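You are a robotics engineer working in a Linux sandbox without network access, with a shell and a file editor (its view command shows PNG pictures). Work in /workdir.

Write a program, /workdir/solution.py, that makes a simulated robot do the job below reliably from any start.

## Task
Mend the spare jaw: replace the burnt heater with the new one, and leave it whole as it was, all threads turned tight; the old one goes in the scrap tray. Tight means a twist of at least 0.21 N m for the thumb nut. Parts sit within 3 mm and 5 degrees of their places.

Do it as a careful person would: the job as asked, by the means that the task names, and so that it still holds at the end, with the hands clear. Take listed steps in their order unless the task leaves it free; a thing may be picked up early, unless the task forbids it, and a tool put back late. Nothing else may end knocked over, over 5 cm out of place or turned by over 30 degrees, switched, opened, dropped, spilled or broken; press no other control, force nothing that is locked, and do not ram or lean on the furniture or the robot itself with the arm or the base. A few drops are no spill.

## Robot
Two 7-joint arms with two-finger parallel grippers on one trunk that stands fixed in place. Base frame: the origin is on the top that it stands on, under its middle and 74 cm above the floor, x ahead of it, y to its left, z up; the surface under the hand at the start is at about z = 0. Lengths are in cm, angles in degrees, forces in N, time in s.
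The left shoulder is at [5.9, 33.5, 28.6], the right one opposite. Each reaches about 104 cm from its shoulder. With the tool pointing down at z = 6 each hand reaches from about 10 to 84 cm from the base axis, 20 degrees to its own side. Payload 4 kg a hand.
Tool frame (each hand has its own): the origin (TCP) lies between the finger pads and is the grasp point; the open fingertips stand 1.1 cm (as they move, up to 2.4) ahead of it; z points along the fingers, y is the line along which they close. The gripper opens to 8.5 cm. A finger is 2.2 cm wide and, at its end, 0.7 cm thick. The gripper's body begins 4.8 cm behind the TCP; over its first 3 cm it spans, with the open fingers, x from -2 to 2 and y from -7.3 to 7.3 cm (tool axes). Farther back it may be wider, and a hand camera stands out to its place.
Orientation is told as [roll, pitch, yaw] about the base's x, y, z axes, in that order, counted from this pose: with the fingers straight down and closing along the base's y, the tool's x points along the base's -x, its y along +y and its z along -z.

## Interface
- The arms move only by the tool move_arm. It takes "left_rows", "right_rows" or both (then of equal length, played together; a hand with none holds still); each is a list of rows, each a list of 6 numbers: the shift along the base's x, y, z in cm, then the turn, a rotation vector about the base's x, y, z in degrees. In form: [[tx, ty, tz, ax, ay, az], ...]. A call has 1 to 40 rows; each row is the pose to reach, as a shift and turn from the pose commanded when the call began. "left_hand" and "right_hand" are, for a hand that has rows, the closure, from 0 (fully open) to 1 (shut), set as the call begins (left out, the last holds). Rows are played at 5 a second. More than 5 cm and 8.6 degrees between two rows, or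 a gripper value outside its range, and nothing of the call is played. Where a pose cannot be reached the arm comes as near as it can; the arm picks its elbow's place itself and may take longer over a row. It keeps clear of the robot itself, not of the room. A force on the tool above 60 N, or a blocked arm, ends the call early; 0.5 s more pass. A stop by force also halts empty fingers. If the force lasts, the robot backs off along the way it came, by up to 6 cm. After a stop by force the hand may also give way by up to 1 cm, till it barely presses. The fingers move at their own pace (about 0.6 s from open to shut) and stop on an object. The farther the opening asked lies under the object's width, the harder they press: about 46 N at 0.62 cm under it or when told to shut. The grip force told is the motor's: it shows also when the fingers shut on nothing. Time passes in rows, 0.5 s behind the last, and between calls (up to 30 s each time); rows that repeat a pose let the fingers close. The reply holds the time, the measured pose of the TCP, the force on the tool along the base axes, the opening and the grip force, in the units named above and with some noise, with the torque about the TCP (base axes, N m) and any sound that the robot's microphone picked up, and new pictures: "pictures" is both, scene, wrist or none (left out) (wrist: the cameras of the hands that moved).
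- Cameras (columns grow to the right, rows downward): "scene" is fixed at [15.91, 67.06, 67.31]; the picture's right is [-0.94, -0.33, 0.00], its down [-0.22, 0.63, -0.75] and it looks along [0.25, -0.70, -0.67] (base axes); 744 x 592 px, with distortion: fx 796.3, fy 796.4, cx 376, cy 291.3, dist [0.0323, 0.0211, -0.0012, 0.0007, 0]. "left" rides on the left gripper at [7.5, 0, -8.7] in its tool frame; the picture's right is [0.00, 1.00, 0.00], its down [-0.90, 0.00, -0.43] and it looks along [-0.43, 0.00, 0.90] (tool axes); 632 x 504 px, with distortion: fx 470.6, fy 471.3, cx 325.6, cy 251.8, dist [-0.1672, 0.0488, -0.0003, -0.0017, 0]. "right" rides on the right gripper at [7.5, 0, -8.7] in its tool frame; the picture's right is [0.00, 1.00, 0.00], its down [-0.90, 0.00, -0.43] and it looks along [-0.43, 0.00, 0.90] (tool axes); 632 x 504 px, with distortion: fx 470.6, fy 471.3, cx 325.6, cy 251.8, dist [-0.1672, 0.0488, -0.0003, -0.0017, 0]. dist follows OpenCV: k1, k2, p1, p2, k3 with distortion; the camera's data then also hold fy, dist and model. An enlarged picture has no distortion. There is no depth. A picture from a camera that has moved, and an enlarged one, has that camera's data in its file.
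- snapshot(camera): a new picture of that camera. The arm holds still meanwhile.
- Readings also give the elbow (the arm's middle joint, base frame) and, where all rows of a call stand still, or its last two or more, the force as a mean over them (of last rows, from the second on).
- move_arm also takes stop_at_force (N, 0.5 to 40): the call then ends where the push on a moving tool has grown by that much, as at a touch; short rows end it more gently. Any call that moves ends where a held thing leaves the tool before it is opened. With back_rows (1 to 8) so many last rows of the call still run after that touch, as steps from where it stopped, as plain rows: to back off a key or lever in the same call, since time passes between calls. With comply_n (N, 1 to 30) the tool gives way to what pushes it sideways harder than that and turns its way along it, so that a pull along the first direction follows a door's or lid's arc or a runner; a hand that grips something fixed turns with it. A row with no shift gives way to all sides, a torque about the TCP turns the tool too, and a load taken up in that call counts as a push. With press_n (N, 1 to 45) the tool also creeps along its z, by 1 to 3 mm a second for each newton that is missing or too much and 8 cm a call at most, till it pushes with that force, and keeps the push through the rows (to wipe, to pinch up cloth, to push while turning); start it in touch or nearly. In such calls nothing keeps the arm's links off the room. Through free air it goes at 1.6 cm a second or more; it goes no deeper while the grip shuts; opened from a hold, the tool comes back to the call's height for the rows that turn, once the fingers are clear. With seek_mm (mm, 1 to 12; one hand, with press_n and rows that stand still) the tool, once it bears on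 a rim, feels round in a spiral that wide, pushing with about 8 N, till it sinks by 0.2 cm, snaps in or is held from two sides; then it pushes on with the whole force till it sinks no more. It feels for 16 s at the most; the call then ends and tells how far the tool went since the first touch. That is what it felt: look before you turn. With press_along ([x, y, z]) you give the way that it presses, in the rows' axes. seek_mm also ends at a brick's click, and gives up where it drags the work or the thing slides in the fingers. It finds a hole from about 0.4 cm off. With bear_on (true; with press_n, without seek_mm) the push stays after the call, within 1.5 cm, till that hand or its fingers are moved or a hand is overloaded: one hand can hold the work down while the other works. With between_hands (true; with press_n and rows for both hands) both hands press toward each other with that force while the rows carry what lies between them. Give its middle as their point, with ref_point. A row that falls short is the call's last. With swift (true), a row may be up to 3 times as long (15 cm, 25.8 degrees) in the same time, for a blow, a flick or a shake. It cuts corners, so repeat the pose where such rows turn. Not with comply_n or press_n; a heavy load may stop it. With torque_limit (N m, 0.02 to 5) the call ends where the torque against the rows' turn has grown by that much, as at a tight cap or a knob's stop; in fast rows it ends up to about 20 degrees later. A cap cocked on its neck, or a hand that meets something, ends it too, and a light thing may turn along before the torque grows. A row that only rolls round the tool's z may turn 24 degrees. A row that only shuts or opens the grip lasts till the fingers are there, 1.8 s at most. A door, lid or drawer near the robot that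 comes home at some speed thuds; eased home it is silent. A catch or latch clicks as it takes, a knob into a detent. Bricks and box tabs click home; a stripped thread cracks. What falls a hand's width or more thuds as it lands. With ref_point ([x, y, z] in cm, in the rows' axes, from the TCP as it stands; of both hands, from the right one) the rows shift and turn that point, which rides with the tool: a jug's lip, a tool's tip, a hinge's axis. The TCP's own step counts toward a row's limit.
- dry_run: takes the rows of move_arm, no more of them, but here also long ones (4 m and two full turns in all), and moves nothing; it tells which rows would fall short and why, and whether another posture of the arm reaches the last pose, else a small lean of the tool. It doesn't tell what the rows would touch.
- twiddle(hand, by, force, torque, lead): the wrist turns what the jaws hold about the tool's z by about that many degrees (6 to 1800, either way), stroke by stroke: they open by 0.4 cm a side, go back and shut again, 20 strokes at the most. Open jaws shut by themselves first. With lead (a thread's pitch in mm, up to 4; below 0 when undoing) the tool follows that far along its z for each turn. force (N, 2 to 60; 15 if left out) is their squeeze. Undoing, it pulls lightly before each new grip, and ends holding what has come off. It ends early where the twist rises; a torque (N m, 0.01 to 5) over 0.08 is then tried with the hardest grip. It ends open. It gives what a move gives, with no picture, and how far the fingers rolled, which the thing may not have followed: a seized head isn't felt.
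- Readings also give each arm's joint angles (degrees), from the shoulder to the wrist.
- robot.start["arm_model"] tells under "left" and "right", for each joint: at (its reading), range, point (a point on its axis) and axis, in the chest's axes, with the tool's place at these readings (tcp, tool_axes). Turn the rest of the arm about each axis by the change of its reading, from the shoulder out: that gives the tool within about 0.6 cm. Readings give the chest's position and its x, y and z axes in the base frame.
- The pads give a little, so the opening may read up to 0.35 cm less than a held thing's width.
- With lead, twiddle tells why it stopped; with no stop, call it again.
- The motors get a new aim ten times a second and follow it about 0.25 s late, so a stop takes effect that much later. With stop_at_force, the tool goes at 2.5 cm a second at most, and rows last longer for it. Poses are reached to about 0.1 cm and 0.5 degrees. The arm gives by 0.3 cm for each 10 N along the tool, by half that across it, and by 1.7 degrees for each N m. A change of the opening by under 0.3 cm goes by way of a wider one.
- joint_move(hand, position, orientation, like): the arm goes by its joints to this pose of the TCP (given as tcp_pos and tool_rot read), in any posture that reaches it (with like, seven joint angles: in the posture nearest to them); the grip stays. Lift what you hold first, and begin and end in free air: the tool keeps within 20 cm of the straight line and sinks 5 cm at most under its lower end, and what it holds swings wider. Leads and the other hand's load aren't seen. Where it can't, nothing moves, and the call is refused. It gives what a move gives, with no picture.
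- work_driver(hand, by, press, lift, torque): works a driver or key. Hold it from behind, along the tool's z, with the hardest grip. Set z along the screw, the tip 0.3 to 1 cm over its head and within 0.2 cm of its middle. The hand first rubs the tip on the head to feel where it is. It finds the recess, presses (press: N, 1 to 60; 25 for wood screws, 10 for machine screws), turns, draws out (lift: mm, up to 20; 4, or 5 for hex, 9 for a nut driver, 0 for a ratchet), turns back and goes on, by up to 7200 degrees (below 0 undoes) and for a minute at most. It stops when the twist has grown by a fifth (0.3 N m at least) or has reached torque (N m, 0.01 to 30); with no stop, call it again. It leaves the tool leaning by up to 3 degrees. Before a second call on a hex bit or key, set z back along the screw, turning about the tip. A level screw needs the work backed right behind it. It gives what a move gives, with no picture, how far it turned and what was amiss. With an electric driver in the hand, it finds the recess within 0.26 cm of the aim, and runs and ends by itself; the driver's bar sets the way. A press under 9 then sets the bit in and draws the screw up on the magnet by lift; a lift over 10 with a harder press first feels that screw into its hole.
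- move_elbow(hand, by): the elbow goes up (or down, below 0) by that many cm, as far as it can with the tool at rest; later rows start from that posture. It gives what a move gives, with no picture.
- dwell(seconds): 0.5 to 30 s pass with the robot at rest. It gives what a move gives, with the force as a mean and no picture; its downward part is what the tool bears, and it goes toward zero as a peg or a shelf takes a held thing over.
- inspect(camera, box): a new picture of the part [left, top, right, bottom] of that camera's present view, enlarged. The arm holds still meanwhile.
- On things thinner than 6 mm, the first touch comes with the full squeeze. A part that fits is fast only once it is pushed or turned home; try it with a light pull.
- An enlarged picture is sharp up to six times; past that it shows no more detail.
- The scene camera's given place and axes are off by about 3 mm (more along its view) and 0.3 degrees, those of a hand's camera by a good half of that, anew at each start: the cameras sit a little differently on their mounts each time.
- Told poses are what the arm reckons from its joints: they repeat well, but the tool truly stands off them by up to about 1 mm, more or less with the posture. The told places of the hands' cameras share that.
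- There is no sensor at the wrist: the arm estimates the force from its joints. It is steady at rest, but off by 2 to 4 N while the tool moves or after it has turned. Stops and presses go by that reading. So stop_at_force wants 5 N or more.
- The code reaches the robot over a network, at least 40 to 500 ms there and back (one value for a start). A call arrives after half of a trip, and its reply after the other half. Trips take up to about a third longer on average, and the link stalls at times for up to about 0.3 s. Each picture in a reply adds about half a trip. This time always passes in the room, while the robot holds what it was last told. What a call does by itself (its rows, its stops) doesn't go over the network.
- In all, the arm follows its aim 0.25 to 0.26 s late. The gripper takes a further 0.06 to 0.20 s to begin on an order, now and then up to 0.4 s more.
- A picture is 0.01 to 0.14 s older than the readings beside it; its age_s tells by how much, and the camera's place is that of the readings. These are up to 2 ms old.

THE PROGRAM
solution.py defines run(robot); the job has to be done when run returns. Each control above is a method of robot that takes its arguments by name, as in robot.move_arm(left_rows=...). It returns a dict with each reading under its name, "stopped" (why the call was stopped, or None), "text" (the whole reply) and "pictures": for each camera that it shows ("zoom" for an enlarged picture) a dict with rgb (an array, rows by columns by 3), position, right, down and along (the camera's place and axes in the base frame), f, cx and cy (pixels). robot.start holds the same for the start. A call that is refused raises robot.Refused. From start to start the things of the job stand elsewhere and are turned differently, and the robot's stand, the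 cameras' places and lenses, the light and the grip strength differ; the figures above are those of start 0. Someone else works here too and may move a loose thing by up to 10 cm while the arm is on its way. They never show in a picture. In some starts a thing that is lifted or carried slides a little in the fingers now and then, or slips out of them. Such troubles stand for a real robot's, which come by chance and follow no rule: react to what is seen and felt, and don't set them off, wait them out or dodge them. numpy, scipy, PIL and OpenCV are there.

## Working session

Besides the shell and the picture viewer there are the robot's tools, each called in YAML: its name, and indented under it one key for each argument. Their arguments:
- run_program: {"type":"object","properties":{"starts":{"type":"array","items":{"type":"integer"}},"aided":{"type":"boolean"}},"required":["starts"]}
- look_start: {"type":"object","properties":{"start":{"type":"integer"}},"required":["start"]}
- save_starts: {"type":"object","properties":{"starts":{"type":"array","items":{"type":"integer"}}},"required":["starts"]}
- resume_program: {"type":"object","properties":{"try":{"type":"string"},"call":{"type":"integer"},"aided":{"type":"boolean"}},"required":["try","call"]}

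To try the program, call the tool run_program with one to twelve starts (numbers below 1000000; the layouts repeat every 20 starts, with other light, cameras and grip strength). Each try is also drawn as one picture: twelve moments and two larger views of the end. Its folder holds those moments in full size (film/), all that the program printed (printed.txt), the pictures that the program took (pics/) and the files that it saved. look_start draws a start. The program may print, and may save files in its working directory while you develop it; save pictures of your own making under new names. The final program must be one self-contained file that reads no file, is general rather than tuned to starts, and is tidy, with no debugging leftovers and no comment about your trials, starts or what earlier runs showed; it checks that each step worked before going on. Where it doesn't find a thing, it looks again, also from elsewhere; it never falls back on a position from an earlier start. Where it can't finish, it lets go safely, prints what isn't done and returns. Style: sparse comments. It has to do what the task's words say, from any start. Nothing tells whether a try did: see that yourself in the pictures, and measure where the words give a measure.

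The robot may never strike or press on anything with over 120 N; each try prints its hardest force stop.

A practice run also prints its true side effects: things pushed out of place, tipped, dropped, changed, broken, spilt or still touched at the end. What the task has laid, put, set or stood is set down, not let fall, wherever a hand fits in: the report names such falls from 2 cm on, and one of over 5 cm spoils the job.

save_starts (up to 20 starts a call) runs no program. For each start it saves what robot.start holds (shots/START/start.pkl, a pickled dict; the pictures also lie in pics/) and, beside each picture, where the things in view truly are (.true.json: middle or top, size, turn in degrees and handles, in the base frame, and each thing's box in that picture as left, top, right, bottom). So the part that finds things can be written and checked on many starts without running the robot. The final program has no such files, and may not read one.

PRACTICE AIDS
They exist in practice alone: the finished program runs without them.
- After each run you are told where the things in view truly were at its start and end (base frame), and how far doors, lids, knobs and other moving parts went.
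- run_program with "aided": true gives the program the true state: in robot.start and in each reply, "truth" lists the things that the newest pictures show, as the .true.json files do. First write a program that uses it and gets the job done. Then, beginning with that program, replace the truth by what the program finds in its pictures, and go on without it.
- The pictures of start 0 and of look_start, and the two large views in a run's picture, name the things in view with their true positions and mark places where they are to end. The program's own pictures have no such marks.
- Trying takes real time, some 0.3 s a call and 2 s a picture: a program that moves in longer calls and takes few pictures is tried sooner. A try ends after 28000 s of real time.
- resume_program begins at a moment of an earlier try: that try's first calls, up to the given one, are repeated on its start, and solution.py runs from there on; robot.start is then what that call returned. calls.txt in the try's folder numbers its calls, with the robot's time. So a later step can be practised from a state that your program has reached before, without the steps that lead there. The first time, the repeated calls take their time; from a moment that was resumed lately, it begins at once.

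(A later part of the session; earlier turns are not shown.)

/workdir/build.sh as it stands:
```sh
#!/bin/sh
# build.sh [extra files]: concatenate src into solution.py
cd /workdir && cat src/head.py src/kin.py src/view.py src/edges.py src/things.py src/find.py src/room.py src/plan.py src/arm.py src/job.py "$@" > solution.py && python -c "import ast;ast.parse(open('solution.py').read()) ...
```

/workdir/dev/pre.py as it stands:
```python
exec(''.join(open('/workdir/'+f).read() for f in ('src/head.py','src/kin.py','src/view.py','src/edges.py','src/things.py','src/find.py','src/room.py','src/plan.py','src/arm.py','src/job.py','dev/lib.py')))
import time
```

```bash
cd /workdir && ./build.sh && OMP_NUM_THREADS=1 timeout 500 python dev/fake.py 0 | tail -5; cat dev/fake.py; cat dev/trace.py; cat dev/show.sh
```

```text
1314 solution.py
0 The jaw is mended. | CPU 19 | []
    sim 770 cpu 19 swings 7 picks 12 costs r6 r2 r7 r6 r8 r2 r4 r6 r15 r8 r14 r11 r12 r8 r12 r9 r15 r8 r20 r10 r7 r18 r13 r12 r10 r3 r1 r4 r2 r7 r5 r10 r4
"""Crude stand-in robot: checks logic and planning only. usage: fake.py layouts..."""
exec(open('/workdir/dev/pre.py').read())
import io, contextlib
HEAT={9:(24,24,60),10:(14.5,24.7,120)}
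class Fake:
    class Refused(Exception): pass
    def __init__(s,n,heater=None):
        s.start=pickle.load(open(f'/workdir/shots/{n}/start.pkl','rb')); s.t=0; T=truth(n); s.J=jaw_truth(n)
        s.ch={a:Chain(s.start['arm_model'][a],s.start) for a in ('left','right')}
        s.q={a:np.array([s.start[a+'_joint angles']],float) for a in s.ch}; s.w={a:8.5 for a in s.ch}; s.cmd={a:s.fk(a) for a in s.ch}
        h=heater or HEAT.get(n) or (*T['new heater']['centre'][:2],T['new heater']['yaw'])
        ax=turn_z(s.J[2])[:,0]; s.tray=s.J+25*ax; s.leaf=T['leaflet']
        s.P=[dict(k=k,p=s.J+ax*a,z=k.seat,th=12 if k is NUT else 0) for k,a in ((NUT,-STUD),(NUT,STUD),(SLEEVE,-STUD),(SLEEVE,STUD),(BAR,0),(BURNT,0))]+[dict(k=HEATER,p=np.array(h,float),z=0,th=0)]
        s.held=None; s.swings=0
    def fk(s,a): P,_,R=s.ch[a].frames(s.q[a]); return P[0,7],R[0]
    def reply(s,text='',stopped=None,dz=0):
        r=dict(time=s.t,text=text,stopped=stopped)
        for a in s.ch:
            p,R=s.fk(a); r.update({a+'_tcp_pos':(p+[0,0,dz]).round(2).tolist(),a+'_tool_rot':Rotation.from_matrix(R@DOWN).as_euler('xyz',degrees=True).round(1).tolist(),a+'_joint angles':s.q[a][0].round(1).tolist(),a+'_grip_width':s.w[a],a+'_wrist_force':0,a+'_gripper_force':40*(s.w[a]<1 or s.held is not None),a+'_moment':[0,0,0]})
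        return r
    def follow(s,a,rows,q):
        p,R=s.cmd[a]; bad=False; c=s.ch[a]
        for r in rows:
            for i in range(6): q,e=c.step(q,(p+r[:3])[None],(turn(r[3:])@R)[None]); q=np.clip(q,*c.limits.T)
            bad|=e[0]>.2
        return q,bad,(p+r[:3],turn(r[3:])@R)
    def dry_run(s,**k):
        a='left' if 'left_rows' in k else 'right'; assert len(k[a+'_rows'])<=40
        rows=np.vstack([np.zeros(6),k[a+'_rows']]); fine=[]
        for u,v in zip(rows,rows[1:]):
            for f in np.linspace(0,1,7)[1:]: fine.append(u+f*(v-u))
        return dict(text='out of reach' if s.follow(a,fine,s.q[a])[1] else 'every row is in reach')
    def move_arm(s,**k):
        a='left' if 'left_rows' in k else 'right'; rows=np.array(k[a+'_rows']); assert 1<=len(rows)<=40
        for u,v in zip(np.vstack([np.zeros(6),rows]),rows):
            d=turn_between(turn(u[3:]),turn(v[3:])); assert np.linalg.norm((v-u)[:3])<=5 and (np.linalg.norm(d)<=8.6 or np.hypot(*d[:2])<.2 and abs(d[2])<24),(u,v)
        p,R=s.cmd[a]; tip=p+TIP*R[:,2]
        if a+'_hand' in k:
            w=8.6*(1-k[a+'_hand'])
            if w>1: s.held=None; s.w[a]=w
            elif not s.held:
                c=[x for x in s.P if np.linalg.norm(x['p'][:2]-tip[:2])<.6 and 0<tip[2]-x['z']<1.5]
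                s.held=max(c,key=lambda x:x['z']) if c else None; s.w[a]=2*s.held['k'].half[1] if c else 0
        s.q[a],bad,s.cmd[a]=s.follow(a,rows,s.q[a]); s.t+=len(rows)/5+.8; h=s.held; dz=0; stop=None
        if h:
            d=rows[-1]; h['p']=h['p']+[d[0],d[1],d[5]]; spin=round(d[5]/176)
            if h['th']>0 or (h['k'] is NUT and spin<0 and h['z']<8.3 and h['z']>7):
                h['th']-=spin
                if h['th']>12: h['th']=12; stop='torque'
                if h['th']>0: h['z']=7.4+(12-h['th'])*.061; dz=h['z']+.2+TIP-s.cmd[a][0][2]; dz=min(dz,0)
            else:
                h['z']+=d[2]
                ax=turn_z(s.J[2]); L=np.abs((h['p']-s.J)@ax)[:2]
                floor=(8.1 if h['k'] is NUT else h['k'].seat) if (L<[8,2]).all() else .5 if (np.abs((h['p']-s.tray)@ax)[:2]<[8,5]).all() else 0
                if h['z']<floor and 'stop_at_force' in k:
                    s.q[a],_,s.cmd[a]=s.follow(a,np.array([[0,0,floor-h['z'],0,0,0]]),s.q[a]); h['z']=floor; return s.reply("on the row's line",'force')
        return s.reply('out of reach' if bad else '',stop,dz)
    def twiddle(s,hand,**k): s.held=None; s.w[hand]=4.2; s.cmd[hand]=s.fk(hand); return s.reply('torque asked')
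    def joint_move(s,hand,like,**k): s.q[hand]=np.array([like]); s.cmd[hand]=s.fk(hand); s.t+=4; s.swings+=1; return s.reply()
    def snapshot(s,camera):
        pic=dict(s.start['pictures'][camera])
        if camera!='scene':
            p,R=s.fk(camera); t=np.radians(25.45); A=np.array([[0,1,0],[-np.cos(t),0,-np.sin(t)],[-np.sin(t),0,np.cos(t)]])@R.T
            pic.update(position=p+R@CAMERA,right=A[0],down=A[1],along=A[2])
        v=View(pic); im=np.zeros(v.rgb.shape,np.uint8)+100
        back=turn_z(s.J[2])[:,1]; g=np.mgrid[-14:100:4,-60:60:4].reshape(2,-1).T
        for c in g[g@back[:2]<(62 if back[0]>.5 else 42)]:
            Q=np.c_[c+np.array([[0,0],[4,0],[4,4],[0,4]]),np.zeros(4)]
            if (((Q-v.position)@v.axes[2])>8).all(): cv2.fillConvexPoly(im,v.project(Q).astype(np.int32),(80,110,90))
        def solid(Q):
            if (((Q-v.position)@v.axes[2])>3).all(): cv2.fillConvexPoly(im,cv2.convexHull(v.project(Q).astype(np.int32)),(100,100,100))
        def box(p,h,t): solid(np.array(list(product((-h[0],h[0]),(-h[1],h[1]),(0,t))))@turn_z(p[2]).T+[p[0],p[1],0])
        box(s.J,PLATE_HALF,.8); box(s.J,(8.3,2.5),9); box(s.tray,TRAY_HALF,3); box((-2,0,0),(9,4),11); box((6,33,0),(5,5),25); box((6,-33,0),(5,5),25)
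        for x in np.arange(-21,21,6): solid(np.array([(x+u,y,z) for u in (0,6) for y,z in ((-9.5,0),(9.5,0),(4,26.5))])@turn_z(s.J[2]).T+[*s.leaf['centre'][:2],0])
        for x in s.P:
            if x['z']<.2: box(x['p'],x['k'].half,1.7)
        pic['rgb']=im; return dict(text='',pictures={camera:pic})
def seen(v,p): return v.sees(np.array([[p[0],p[1],1.]]))[0]
def find_jaw(vs,*a): return F.J.copy()
def find_tray(vs,*a): return F.tray.copy() if any(seen(v,F.tray) for v in vs) else None
def calibrate(vs,j): return F.J.copy(),np.zeros(6),1
def fit_held(*a): return np.zeros(5),1
def fit_part(v,k,g,*a): return np.array(g,float),1
def part_candidates(v,k,c,r): return [(1,*x['p']) for x in F.P if x['k'] is k and abs(x['z'])<.3 and seen(v,x['p']) and np.linalg.norm(x['p'][:2]-c)<r]
exec(open('/workdir/dev/trace.py').read())
if __name__=='__main__':
  for n in sys.argv[1:]:
    n,*h=map(int,n.split(',')); F=Fake(n,h); os.makedirs(f'/tmp/fake/{n}',exist_ok=True); os.chdir(f'/tmp/fake/{n}')
    print(n,end=' '); t=_time.process_time(); run(F); L=open('log.txt').read()
    print('    sim %.0f cpu %.0f swings %d picks %d'%(F.t,_time.process_time()-t,F.swings,L.count('>> pick')),'costs',' '.join(a[0]+'%.0f'%float(b) for a,b in re.findall(r'approach .*Plan\((\w+) ([\d.]+)',L)),flush=True)


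import sys, time as _time, traceback
_run = run
def _f(a): return np.round(np.asarray(a, float), 2).tolist()
_seen = set()
def _changes(r):
    new = [str((t['name'][:6], t['centre'], t['yaw'], t['tilt'])) for t in r.get('truth', []) if 'centre' in t and 'leaf' not in t['name']]
    new = [x for x in new if x not in _seen]; _seen.update(new); return 'TRUTH ' + ' '.join(new) if new else ''
class _Proxy:
    def __init__(s, r): s._r, s.start, s.Refused, s.n = r, r.start, r.Refused, 0
    def __getattr__(s, name):
        def call(**kw):
            s.n += 1
            r = getattr(s._r, name)(**kw)
            side = kw.get('hand') or kw.get('camera') or ('left' if 'left_rows' in kw else 'right')
            known = ('time:', 'left_', 'right_', 'chest ', 'left joints allow', 'right joints allow')
            extra = ' | '.join(l[:260] for l in r['text'].split('\n') if l and not l.startswith(known))
            if name == 'snapshot':
                print('#%d snap' % s.n, side, _changes(r))
            elif name == 'dry_run':
                if 'every row' not in extra: print('#%d DRY' % s.n, extra)
            else:
                g = lambda k: r[side + '_' + k]
                o = {k: v for k, v in kw.items() if not k.endswith('rows') and k not in ('position', 'orientation', 'like', 'hand')}
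                print('#%d t%.0f' % (s.n, r['time']), name[:2], side[0], len(kw.get(side + '_rows', [])), {k[-6:]: round(v, 2) for k, v in o.items()} or '', g('tcp_pos'), g('tool_rot'), 'F', g('wrist_force'), 'Mz', g('moment')[2], 'w', g('grip_width'), 'j', [round(x) for x in g('joint angles')], ('!! ' + extra) if extra else '')
            return r
        return call
def _show(v):
    if isinstance(v, Part): return '%s<%s %s>' % (v.kind.name, v.place, _f(v.pose))
    if isinstance(v, Kind): return v.name
    if isinstance(v, Plan): return 'Plan(%s %.1f %s %s)' % (v.arm.side, v.cost, None if v.posture is None else np.round(v.posture).tolist(), np.round(v.route[[0, -1]]).tolist())
    if isinstance(v, (str, bool, np.bool_, type(None))): return str(v)
    if isinstance(v, (float, int, np.floating)): return '%.2f' % v
    if isinstance(v, np.ndarray): return str(_f(v)) if v.size < 10 and v.ndim == 1 else '.'
    if isinstance(v, (tuple, list)): return '(' + ' '.join(_show(x) for x in v[:4]) + ')' if not (v and isinstance(v[0], (Plan, View))) else '%d' % len(v)
    return '.'
def _wrap(f, name, before):
    def g(*a, **k):
        if before: print('>>', name, *[_show(x) for x in a if _show(x) != '.'])
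        t = _time.process_time(); r = f(*a, **k); t = _time.process_time() - t
        if not before: print('  =', name, *[_show(x) for x in a if _show(x) != '.'], '->', _show(r), '(%.1fs)' % t if t > 0.5 else '')
        return r
    return g
for _n in ('bring', 'find', 'unscrew', 'tighten', 'set_down', 'fit', 'pick'): setattr(Job, _n, _wrap(getattr(Job, _n), _n, True))
for _n in ('approach', 'plan', 'sight', 'verify_seat', 'is_caught'): setattr(Job, _n, _wrap(getattr(Job, _n), _n, False))
for _n in ('fit_held', 'fit_part', 'calibrate', 'find_jaw', 'find_tray', 'part_candidates'): globals()[_n] = _wrap(globals()[_n], _n, False)
def run(robot):
    out = sys.stdout; sys.stdout = open('log.txt', 'w', buffering=1)
    try: _run(_Proxy(robot))
    except Exception: traceback.print_exc(file=sys.stdout)
    print('CPU %.0f' % _time.process_time())
    sys.stdout = out
    L = open('log.txt').read().split('\n')
    print(L[-3][:200], '|', L[-2], '|', [l[:60] for l in L if l.startswith(('thumb', 'spacer', 'crimp', 'new h', 'burnt'))][:4])
#!/bin/sh
# show.sh run from to [width]
sed -n "$2,$3p" /workdir/runs/$1/log.txt | sed -E "s/ j \[[^]]*\]//; s/ F \[[^]]*\] Mz [-0-9.]*//; s/stopped in row ([0-9]+) \((right|left) hand\): the force on.*/F-stop \1/" | cut -c1-${4:-210}
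```

run_program:
  starts: [500,502]

```text
start 500: the program ran to its end; ended at 1093 s after 389 calls; force stops 0; side effects: none; picture: runs/020_start500/film.png
truly, at the start (base frame, cm): new heater middle [27.7, 23.2, 0.8], turned 152.0 degrees; crimp bar middle [31.5, -5.0, 5.0], turned -90.0 degrees; spacer sleeve middle [31.5, 1.2, 6.6], turned -90.0 degrees; spacer sleeve middle [31.5, -11.2, 6.6], turned -90.0 degrees; thumb nut middle [31.5, 1.2, 8.2], turned -90.0 degrees; thumb nut middle [31.5, -11.2, 8.2], turned -90.0 degrees; scrap top [31.5, -30.0, 0.5], turned -90.0 degrees; scrap tray middle [31.5, -30.0, 1.5], turned -90.0 degrees; leaflet middle [60.8, -8.4, 13.3], turned -101.0 degrees
truly, at the end (base frame, cm): crimp bar middle [31.6, -5.0, 5.0], turned -90.0 degrees; spacer sleeve middle [31.6, -11.2, 6.6], turned -120.0 degrees; thumb nut middle [31.5, -11.2, 8.2], turned 28.0 degrees; burnt heater middle [31.3, -30.1, 1.3], turned -90.0 degrees; scrap top [31.5, -30.0, 0.5], turned -90.0 degrees
The jaw is mended.

start 502: the program ran to its end; ended at 929 s after 383 calls; force stops 0; side effects: none; picture: runs/020_start502/film.png
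truly, at the start (base frame, cm): new heater middle [32.3, 16.9, 0.8], turned -34.0 degrees; crimp bar middle [31.5, 0.0, 5.0], turned -90.0 degrees; spacer sleeve middle [31.5, 6.2, 6.6], turned -90.0 degrees; spacer sleeve middle [31.5, -6.2, 6.6], turned -90.0 degrees; thumb nut middle [31.5, 6.2, 8.2], turned -90.0 degrees; thumb nut middle [31.5, -6.2, 8.2], turned -90.0 degrees; scrap top [31.5, -25.0, 0.5], turned -90.0 degrees; leaflet middle [58.2, -12.6, 13.3], turned -89.0 degrees; scrap tray middle [31.5, -25.0, 1.5], turned -90.0 degrees
truly, at the end (base frame, cm): crimp bar middle [31.5, -0.1, 5.0], turned -90.0 degrees; spacer sleeve middle [31.5, 6.1, 6.6], turned -90.0 degrees; spacer sleeve middle [31.5, -6.3, 6.6], turned -90.0 degrees; thumb nut middle [31.5, 6.2, 8.2], turned 144.0 degrees; thumb nut middle [31.5, -6.2, 8.2], turned 21.0 degrees; burnt heater middle [32.2, -25.6, 1.3], turned -90.0 degrees; scrap top [31.5, -25.0, 0.5], turned -90.0 degrees
The jaw is mended.
```

View /workdir/runs/020_start500/film.png

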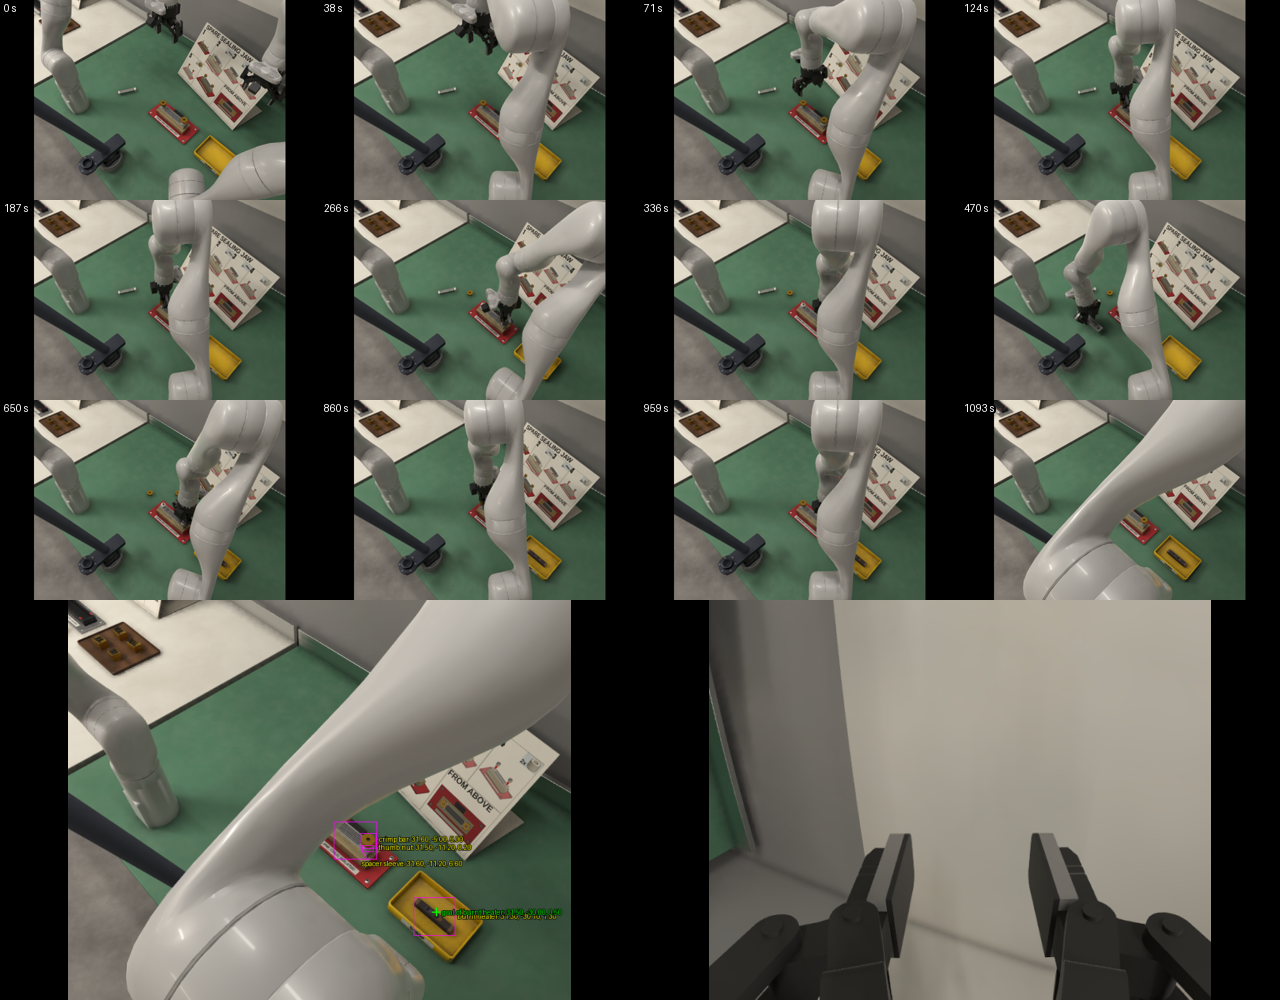

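```bash
cd /workdir && cp solution.py fallback_020.py; dev/show.sh 014_start305 1 400 | grep -v '^#' | tail -40
```

```text
>> find new heater<on the bench [3.66, 9.94, 319.05]>
  = plan (. .) -> 40 
  = approach 40 8.60 -> Plan(right 2.5 None [[3.0, 15.0, 23.0, 279.0, 0.0], [3.0, 15.0, 23.0, 279.0, 0.0]]) 
  = part_candidates new heater [3.66, 9.94] 19.00 -> ((0.96 3.66 9.94 140.00) (0.55 20.06 11.14 0.00) (0.53 16.66 -1.86 95.00) (0.49 3.06 2.54 125.00)) 
  = fit_part new heater (3.66 9.94 140.00) -> ([3.62, 9.93, 138.99] 1.00) 
  = sight new heater<on the bench [3.62, 9.93, 318.99]> [3.66, 9.94] 19.00 -> True 
new heater: no way to take it was found
>> pick new heater<on the bench [3.62, 9.93, 318.99]> on the bench
  = plan (. .) 3.00 3.70 -> 14 (1.0s)
  = approach 14 3.00 -> None 
>> find new heater<on the bench [3.62, 9.93, 318.99]>
  = plan (. .) -> 39 
  = approach 39 8.60 -> Plan(right 2.5 None [[3.0, 15.0, 23.0, 279.0, 0.0], [3.0, 15.0, 23.0, 279.0, 0.0]]) 
  = part_candidates new heater [3.62, 9.93] 19.00 -> ((0.96 3.62 9.93 140.00) (0.55 20.22 11.13 0.00) (0.53 16.82 -2.07 95.00) (0.48 3.22 2.53 125.00)) 
  = fit_part new heater (3.62 9.93 140.00) -> ([3.66, 10.0, 138.97] 1.00) 
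  = sight new heater<on the bench [3.66, 10.0, 318.97]> [3.62, 9.93] 19.00 -> True 
new heater: no way to take it was found
>> pick new heater<on the bench [3.66, 10.0, 318.97]> on the bench
  = plan (. .) 3.00 3.70 -> 14 (0.9s)
  = approach 14 3.00 -> None 
>> find new heater<on the bench [3.66, 10.0, 318.97]>
  = plan (. .) -> 39 
  = approach 39 8.60 -> Plan(right 2.5 None [[3.0, 15.0, 23.0, 279.0, 0.0], [3.0, 15.0, 23.0, 279.0, 0.0]]) 
  = part_candidates new heater [3.66, 10.0] 19.00 -> ((0.96 3.66 10.00 140.00) (0.55 20.06 11.20 0.00) (0.53 16.66 -2.00 95.00) (0.48 3.06 2.60 125.00)) 
  = fit_part new heater (3.66 10.00 140.00) -> ([3.65, 9.94, 138.99] 1.00) 
  = sight new heater<on the bench [3.65, 9.94, 318.99]> [3.66, 10.0] 19.00 -> True 
new heater: no way to take it was found
>> pick new heater<on the bench [3.65, 9.94, 318.99]> on the bench
  = plan (. .) 3.00 3.70 -> 14 (1.0s)
  = approach 14 3.00 -> None 
>> find new heater<on the bench [3.65, 9.94, 318.99]>
  = plan (. .) -> 39 
  = approach 39 8.60 -> Plan(right 2.5 None [[3.0, 15.0, 23.0, 279.0, 0.0], [3.0, 15.0, 23.0, 279.0, 0.0]]) 
  = part_candidates new heater [3.65, 9.94] 19.00 -> ((0.97 3.65 9.94 140.00) (0.55 20.05 11.14 0.00) (0.53 16.65 -1.86 95.00) (0.48 3.05 2.54 125.00)) 
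  = fit_part new heater (3.65 9.94 140.00) -> ([3.64, 9.99, 139.02] 1.00) 
  = sight new heater<on the bench [3.64, 9.99, 319.02]> [3.65, 9.94] 19.00 -> True 
new heater: no way to take it was found
Stopped: the new heater could not be put on the bench.
Not done: take the jaw apart; put the burnt heater in the scrap tray; fit the new heater; put the bar and the sleeves back; tighten both thumb nuts.
CPU 30
```

```bash
cd /workdir && grep -n '>> pick' runs/014_start305/log.txt | head -3; dev/show.sh 014_start305 75 125 330
```

```text
64:>> pick new heater<on the bench [3.65, 9.62, 318.87]> on the bench
89:>> pick new heater<on the bench [3.57, 9.97, 319.0]> on the bench
106:>> pick new heater<on the bench [3.63, 9.98, 318.88]> on the bench
#43 t79 jo r 0  [30.52, 1.99, 37.98] [0.0, 0.0, -41.0] w 8.51 
#44 DRY right hand would fall short: row 3, 4 (row 3: the arm would meet the robot's body; short by 3.0 cm and 0.0 degrees; another posture of the arm reaches the last pose)
#45 t80 jo r 0  [30.69, 2.27, 37.96] [0.0, 0.0, -41.0] w 8.51 
#46 DRY right hand would fall short: row 3, 4 (row 3: the arm would meet the robot's body; short by 2.5 cm and 0.0 degrees; another posture of the arm reaches the last pose)
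  = approach 20 3.00 -> None 
>> find new heater<on the bench [3.65, 9.62, 318.87]>
  = plan (. .) -> 39 
#48 t83 mo r 9 {'t_hand': 0.0} [2.86, 14.31, 22.81] [0.4, -0.2, -81.2] w 8.51 
  = approach 39 8.60 -> Plan(right 2.5 None [[3.0, 14.0, 23.0, 279.0, 0.0], [3.0, 14.0, 23.0, 279.0, 0.0]]) 
#49 snap right 
  = part_candidates new heater [3.65, 9.62] 19.00 -> ((0.97 3.45 10.02 140.00) (0.55 20.05 11.22 0.00) (0.54 16.65 -2.18 90.00) (0.48 3.05 2.62 125.00)) 
  = fit_part new heater (3.45 10.02 140.00) -> ([3.57, 9.97, 139.0] 1.00) 
  = sight new heater<on the bench [3.57, 9.97, 319.0]> [3.65, 9.62] 19.00 -> True 
new heater: no way to take it was found
>> pick new heater<on the bench [3.57, 9.97, 319.0]> on the bench
  = plan (. .) 3.00 3.70 -> 12 (0.8s)
#50 DRY right hand would fall short: row 3, 4 (row 3: the arm would meet the robot's body; short by 2.3 cm and 0.0 degrees; another posture of the arm reaches the last pose)
#51 t85 mo r 1  [2.84, 14.26, 22.82] [0.2, 0.0, -81.1] w 8.51 
#52 t88 mo r 9  [32.4, 4.66, 37.96] [-0.3, 0.1, -81.0] w 8.51 
#53 t90 jo r 0  [30.69, 2.26, 38.0] [0.1, 0.1, -41.1] w 8.51 
#54 DRY right hand would fall short: row 3, 4 (row 3: the arm would meet the robot's body; short by 2.3 cm and 0.0 degrees; another posture of the arm reaches the last pose)
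  = approach 12 3.00 -> None 
>> find new heater<on the bench [3.57, 9.97, 319.0]>
  = plan (. .) -> 39 
#56 t93 mo r 9 {'t_hand': 0.0} [2.77, 14.63, 22.8] [0.1, -0.4, -80.8] w 8.51 
  = approach 39 8.60 -> Plan(right 2.4 None [[3.0, 15.0, 23.0, 279.0, 0.0], [3.0, 15.0, 23.0, 279.0, 0.0]]) 
#57 snap right 
  = part_candidates new heater [3.57, 9.97] 19.00 -> ((0.96 3.57 9.97 140.00) (0.55 20.17 11.17 0.00) (0.52 16.57 -1.83 95.00) (0.48 -3.63 1.77 65.00)) 
  = fit_part new heater (3.57 9.97 140.00) -> ([3.63, 9.98, 138.88] 1.00) 
  = sight new heater<on the bench [3.63, 9.98, 318.88]> [3.57, 9.97] 19.00 -> True 
new heater: no way to take it was found
>> pick new heater<on the bench [3.63, 9.98, 318.88]> on the bench
  = plan (. .) 3.00 3.70 -> 14 (0.6s)
#58 DRY right hand would fall short: row 3, 4 (row 3: the arm would meet the robot's body; short by 2.1 cm and 0.0 degrees; another posture of the arm reaches the last pose)
#59 t95 mo r 1  [2.79, 14.6, 22.87] [-0.1, -0.2, -81.0] w 8.51 
#60 t97 mo r 9  [32.41, 4.72, 38.06] [-0.2, 0.0, -80.9] w 8.51 
#61 t100 jo r 0  [30.71, 2.27, 38.01] [0.1, 0.2, -41.2] w 8.51 
#62 DRY right hand would fall short: row 3, 4 (row 3: the arm would meet the robot's body; short by 2.3 cm and 0.0 degrees; another posture of the arm reaches the last pose)
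  = approach 14 3.00 -> None 
>> find new heater<on the bench [3.63, 9.98, 318.88]>
  = plan (. .) -> 39 
#64 t102 mo r 9 {'t_hand': 0.0} [2.82, 14.65, 22.77] [-0.2, -0.3, -81.1] w 8.51 
  = approach 39 8.60 -> Plan(right 2.4 None [[3.0, 15.0, 23.0, 279.0, 0.0], [3.0, 15.0, 23.0, 279.0, 0.0]]) 
#65 snap right 
  = part_candidates new heater [3.63, 9.98] 19.00 -> ((0.97 3.63 9.98 140.00) (0.55 20.03 11.18 0.00) (0.54 16.63 -2.02 95.00) (0.48 2.83 2.78 130.00)) 
  = fit_part new heater (3.63 9.98 140.00) -> ([3.61, 9.97, 139.01] 1.00) 
  = sight new heater<on the bench [3.61, 9.97, 319.01]> [3.63, 9.98] 19.00 -> True 
new heater: no way to take it was found
>> pick new heater<on the bench [3.61, 9.97, 319.01]> on the bench
  = plan (. .) 3.00 3.70 -> 14 (0.9s)
#66 DRY right hand would fall short: row 3, 4 (row 3: the arm would meet the robot's body; short by 2.3 cm and 0.0 degrees; another posture of the arm reaches the last pose)
```

```bash
cd /workdir && grep -n 'no way\|>> pick\|>> bring' runs/014_start313/log.txt | head -40; grep -c . runs/014_start313/log.txt
```

```text
66:>> bring new heater<on the bench [12.11, 2.94, 335.78]> on the bench
67:>> pick new heater<on the bench [12.11, 2.94, 335.78]> on the bench
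81:>> pick new heater<on the bench [11.14, -2.49, 157.57]> on the bench
92:new heater: no way to take it was found
93:>> pick new heater<on the bench [10.64, -5.12, 157.37]> on the bench
104:new heater: no way to take it was found
105:>> pick new heater<on the bench [10.61, -5.11, 157.31]> on the bench
116:new heater: no way to take it was found
117:>> pick new heater<on the bench [10.62, -5.12, 157.31]> on the bench
128:new heater: no way to take it was found
129:>> pick new heater<on the bench [10.62, -5.12, 157.29]> on the bench
140:new heater: no way to take it was found
141:>> pick new heater<on the bench [10.64, -5.12, 157.36]> on the bench
152:new heater: no way to take it was found
153:>> pick new heater<on the bench [10.64, -5.12, 157.39]> on the bench
164:new heater: no way to take it was found
165:>> pick new heater<on the bench [10.64, -5.13, 157.39]> on the bench
176:new heater: no way to take it was found
177:>> pick new heater<on the bench [10.6, -5.13, 157.27]> on the bench
188:new heater: no way to take it was found
194
```

```bash
cd /workdir && dev/show.sh 014_start305 60 76 330; echo; dev/show.sh 014_start313 66 104 300; cat dev/pic.py; cat dev/pre.py dev/lib.py
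```

```text
  = find_jaw 1 [22.29, -0.57] 12.00 -> [21.39, -0.11, 270.19] (0.9s)
  = calibrate 4 ((. [17.23, -0.57, 23.72]) (. [18.26, -6.6, 29.35]) (. [25.4, -2.6, 20.06]) (. [26.87, 5.12, 29.38])) [21.54, -0.07, 269.88] -> ([21.57, -0.06, 270.01] [0.01, -0.16, 0.18, -0.09, 0.0, -0.29] 0.90) 
  = plan [0.0, 0.0, 0.0, 0.0] (.) 3.00 3.70 -> () 
>> bring new heater<on the bench [3.65, 9.62, 318.87]> on the bench
>> pick new heater<on the bench [3.65, 9.62, 318.87]> on the bench
  = plan (. .) 3.00 3.70 -> 20 (1.8s)
#34 t62 mo l 1  [26.86, 5.1, 29.34] [0.1, 0.0, -129.3] w 8.51 
#35 t64 mo l 3  [26.81, 5.11, 37.98] [0.1, 0.0, -129.3] w 8.51 
#36 t74 jo l 0  [45.39, 32.86, 73.15] [-65.0, 0.3, 90.2] w 8.51 
#37 t77 jo r 0  [30.65, 2.26, 37.99] [0.0, 0.0, -41.0] w 8.51 
#38 DRY right hand would fall short: row 3, 4 (row 3: the arm would meet the robot's body; short by 2.5 cm and 0.0 degrees; another posture of the arm reaches the last pose)
#39 t78 jo r 0  [30.49, 1.9, 37.98] [0.0, 0.0, -41.0] w 8.51 
#40 DRY right hand would fall short: row 3, 4 (row 3: the arm would meet the robot's body; short by 2.9 cm and 0.0 degrees; another posture of the arm reaches the last pose)
#41 t78 jo r 0  [30.67, 2.26, 38.0] [0.0, 0.0, -41.0] w 8.51 
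#42 DRY right hand would fall short: row 3, 4 (row 3: the arm would meet the robot's body; short by 2.5 cm and 0.0 degrees; another posture of the arm reaches the last pose)
#43 t79 jo r 0  [30.52, 1.99, 37.98] [0.0, 0.0, -41.0] w 8.51 
#44 DRY right hand would fall short: row 3, 4 (row 3: the arm would meet the robot's body; short by 3.0 cm and 0.0 degrees; another posture of the arm reaches the last pose)

>> bring new heater<on the bench [12.11, 2.94, 335.78]> on the bench
>> pick new heater<on the bench [12.11, 2.94, 335.78]> on the bench
  = plan (. .) 3.00 3.70 -> 57 
#38 t71 mo l 11 {'t_hand': 0.65} [12.52, 2.74, 12.65] [0.0, -12.0, 155.5] w 2.94 
  = approach 57 3.00 -> Plan(left 27.8 None [[13.0, 3.0, 13.0, 156.0, -12.0], [35.0, 18.0, 3.0, 180.0, -12.0]]) 
#39 snap left 
  = part_candidates new heater [12.11, 2.94] 12.00 -> ((0.97 12.31 3.14 155.00) (0.46 1.91 -3.26 20.00) (0.36 22.11 6.54 85.00)) 
  = fit_part new heater (12.31 3.14 155.00) -> ([12.23, 3.19, 155.89] 0.89) 
  = sight new heater<on the bench [12.23, 3.19, 155.89]> [12.11, 2.94] 12.00 -> True 
#40 t72 mo l 2  [12.63, 2.98, 6.87] [0.0, -12.1, 155.6] w 2.94 
#41 snap left TRUTH ('new he', [11.1, -2.6, 0.8], 158.0, 0)
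  = part_candidates new heater [12.23, 3.19] 12.00 -> ((0.82 11.63 -2.61 160.00) (0.40 2.23 -3.41 15.00) (0.39 5.03 -2.61 20.00)) 
  = fit_part new heater (11.63 -2.61 160.00) -> ([11.14, -2.49, 157.57] 0.95) 
  = sight new heater<on the bench [11.14, -2.49, 157.57]> [12.23, 3.19] 12.00 -> True 
#42 t74 mo l 6  [12.63, 2.99, 12.67] [0.1, -11.9, 155.6] w 2.94 
>> pick new heater<on the bench [11.14, -2.49, 157.57]> on the bench
  = plan (. .) 3.00 3.70 -> () (1.1s)
  = approach () 3.00 -> None 
>> find new heater<on the bench [11.14, -2.49, 157.57]>
  = plan (. .) -> 54 
#44 t77 mo l 4 {'t_hand': 0.0} [15.47, -4.4, 22.88] [0.3, 0.0, 156.0] w 8.53 
  = approach 54 8.60 -> Plan(left 1.8 None [[15.0, -4.0, 23.0, 156.0, 0.0], [15.0, -4.0, 23.0, 156.0, 0.0]]) 
#45 snap left TRUTH ('new he', [10.6, -5.2, 0.8], 157.0, 0)
  = part_candidates new heater [11.14, -2.49] 19.00 -> ((0.94 10.94 -5.29 155.00) (0.61 -0.46 -3.69 0.00) (0.55 22.34 -6.69 90.00) (0.54 22.34 6.71 90.00)) 
  = fit_part new heater (10.94 -5.29 155.00) -> ([10.64, -5.12, 157.37] 1.00) 
  = sight new heater<on the bench [10.64, -5.12, 157.37]> [11.14, -2.49] 19.00 -> True 
new heater: no way to take it was found
>> pick new heater<on the bench [10.64, -5.12, 157.37]> on the bench
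  = plan (. .) 3.00 3.70 -> () (1.3s)
  = approach () 3.00 -> None 
>> find new heater<on the bench [10.64, -5.12, 157.37]>
  = plan (. .) -> 58 
#47 t80 mo l 1 {'t_hand': 0.0} [14.94, -7.1, 22.77] [-0.2, 0.1, 156.0] w 8.53 
  = approach 58 8.60 -> Plan(left 1.3 None [[15.0, -7.0, 23.0, 156.0, 0.0], [15.0, -7.0, 23.0, 156.0, 0.0]]) 
#48 snap left 
  = part_candidates new heater [10.64, -5.12] 19.00 -> ((0.94 10.64 -5.12 155.00) (0.58 -0.96 -3.72 170.00) (0.54 22.24 6.68 90.00) (0.53 22.44 -6.92 90.00)) 
  = fit_part new heater (10.64 -5.12 155.00) -> ([10.61, -5.11, 157.31] 1.00) 
  = sight new heater<on the bench [10.61, -5.11, 157.31]> [10.64, -5.12] 19.00 -> True 
new heater: no way to take it was found
"""pic.py run callno... -> prints picture files of those snapshot calls"""
import sys,glob,re
d='/workdir/runs/'+sys.argv[1]; L=[int(re.match(r'#(\d+)',l)[1]) for l in open(d+'/log.txt') if re.match(r'#\d+ snap',l)]
files=sorted((f for f in glob.glob(d+'/pics/*.png') if '/000_' not in f),key=lambda f:int(f.split('/')[-1].split('_')[0]))
print(' '.join(files[L.index(int(a))] for a in sys.argv[2:]))
exec(''.join(open('/workdir/'+f).read() for f in ('src/head.py','src/kin.py','src/view.py','src/edges.py','src/things.py','src/find.py','src/room.py','src/plan.py','src/arm.py','src/job.py','dev/lib.py')))
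import time
import json, glob, os, pickle, sys, re
from PIL import Image
def load(path):
    d = json.load(open(path[:-4] + '.json')); d['rgb'] = np.array(Image.open(path).convert('RGB')); return d
def truth(n):
    T = {}
    for c in ('scene', 'left', 'right'):
        for t in json.load(open(f'/workdir/shots/{n % 20}/pics/000_{c}.true.json'))['things']: T.setdefault(t['name'], t)
    return T
def jaw_truth(n):
    T = truth(n); t = T['scrap'] if 'crimp bar' not in T else None
    if t: return np.array([t['top'][0], t['top'][1] + 25, -90.])
    t = T['crimp bar']; return np.array([*t['centre'][:2], t['yaw']])
def tile(ims, cols, out):
    h = max(i.shape[0] for i in ims); w = max(i.shape[1] for i in ims)
    m = np.zeros((h * ((len(ims) + cols - 1) // cols), w * cols, 3), np.uint8)
    for k, i in enumerate(ims):
        i = np.clip(i, 0, 255).astype(np.uint8)
        if i.ndim == 2: i = np.dstack([i] * 3)
        m[k // cols * h:k // cols * h + i.shape[0], k % cols * w:k % cols * w + i.shape[1]] = i
    Image.fromarray(m).save(out)
np.set_printoptions(precision=2, suppress=True, linewidth=170)
```

```bash
cd /workdir && python dev/mont.py /tmp/m1.png 2 1 $(python dev/pic.py 014_start305 49) $(python dev/pic.py 014_start313 48) runs/014_start305/film/$(ls runs/014_start305/film | head -1)  runs/014_start313/film/$(ls runs/014_start313/film | head -1); cat dev/mont.py; ls runs/014_start305/film
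```

```text
import sys
from PIL import Image
out, cols, scale = sys.argv[1], int(sys.argv[2]), float(sys.argv[3])
ims = [Image.open(f).convert('RGB') for f in sys.argv[4:]]
w = int(max(i.width for i in ims)*scale); h = int(max(i.height for i in ims)*scale)
m = Image.new('RGB', (w*cols, h*((len(ims)+cols-1)//cols)))
for k, i in enumerate(ims): m.paste(i.resize((int(i.width*scale), int(i.height*scale)), Image.LANCZOS), ((k%cols)*w, (k//cols)*h))
m.save(out)
00_0s.png
01_10s.png
02_26s.png
03_52s.png
04_74s.png
05_85s.png
06_97s.png
07_110s.png
08_124s.png
09_149s.png
10_170s.png
11_182s.png
```

View /tmp/m1.png

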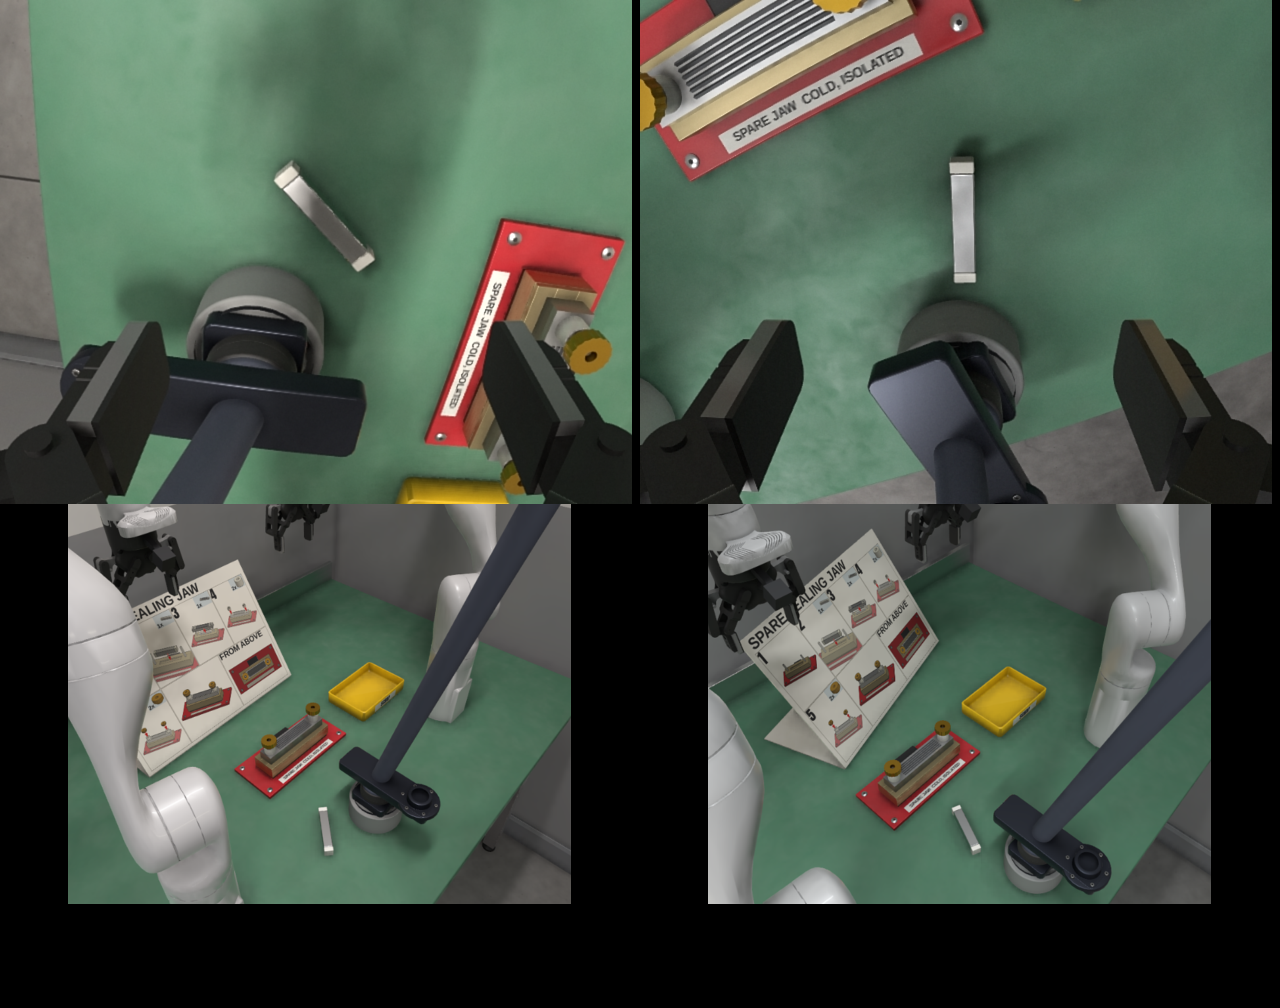

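```bash
cd /workdir && for d in runs/011_* runs/012_* runs/013_* runs/014_* runs/017_*; do [ -f $d/log.txt ] || continue; n=$(grep -n 'left the tool\|no longer in the fingers' $d/log.txt | head -3 | cut -d: -f1); echo "== $d lines $(wc -l < $d/log.txt) picks $(grep -c '>> pick' $d/log.txt): $n" | tr '\n' ' '; echo; done
```

```text
== runs/011_start300 lines 133 picks 10:  
== runs/011_start301 lines 986 picks 15: 243 
== runs/011_start302 lines 82 picks 0:  
== runs/011_start304 lines 133 picks 10:  
== runs/011_start305 lines 1052 picks 18: 314 
== runs/011_start310 lines 626 picks 14: 525 
== runs/011_start311 lines 133 picks 10:  
== runs/011_start313 lines 92 picks 1: 81 83 
== runs/011_start314 lines 133 picks 10:  
== runs/011_start315 lines 93 picks 1: 82 84 
== runs/011_start317 lines 82 picks 0:  
== runs/011_start318 lines 223 picks 12:  
== runs/013_start313 lines 16 picks 0:  
== runs/014_start300 lines 665 picks 15: 434 
== runs/014_start301 lines 618 picks 18: 412 
== runs/014_start302 lines 569 picks 12:  
== runs/014_start304 lines 588 picks 12:  
== runs/014_start305 lines 247 picks 10:  
== runs/014_start311 lines 581 picks 12:  
== runs/014_start313 lines 194 picks 10:  
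== runs/014_start315 lines 1196 picks 21: 451 
== runs/014_start317 lines 617 picks 13:  
== runs/014_start318 lines 617 picks 13:  
== runs/014_start403 lines 648 picks 12:  
== runs/014_start409 lines 567 picks 12:  
== runs/017_start400 lines 39 picks 0:  
== runs/017_start401 lines 39 picks 0:  
== runs/017_start402 lines 39 picks 0:  
== runs/017_start404 lines 39 picks 0:  
== runs/017_start406 lines 39 picks 0:  
== runs/017_start407 lines 39 picks 0:  
== runs/017_start408 lines 39 picks 0:  
== runs/017_start412 lines 39 picks 0:  
== runs/017_start416 lines 39 picks 0:  
== runs/017_start419 lines 39 picks 0:  
```

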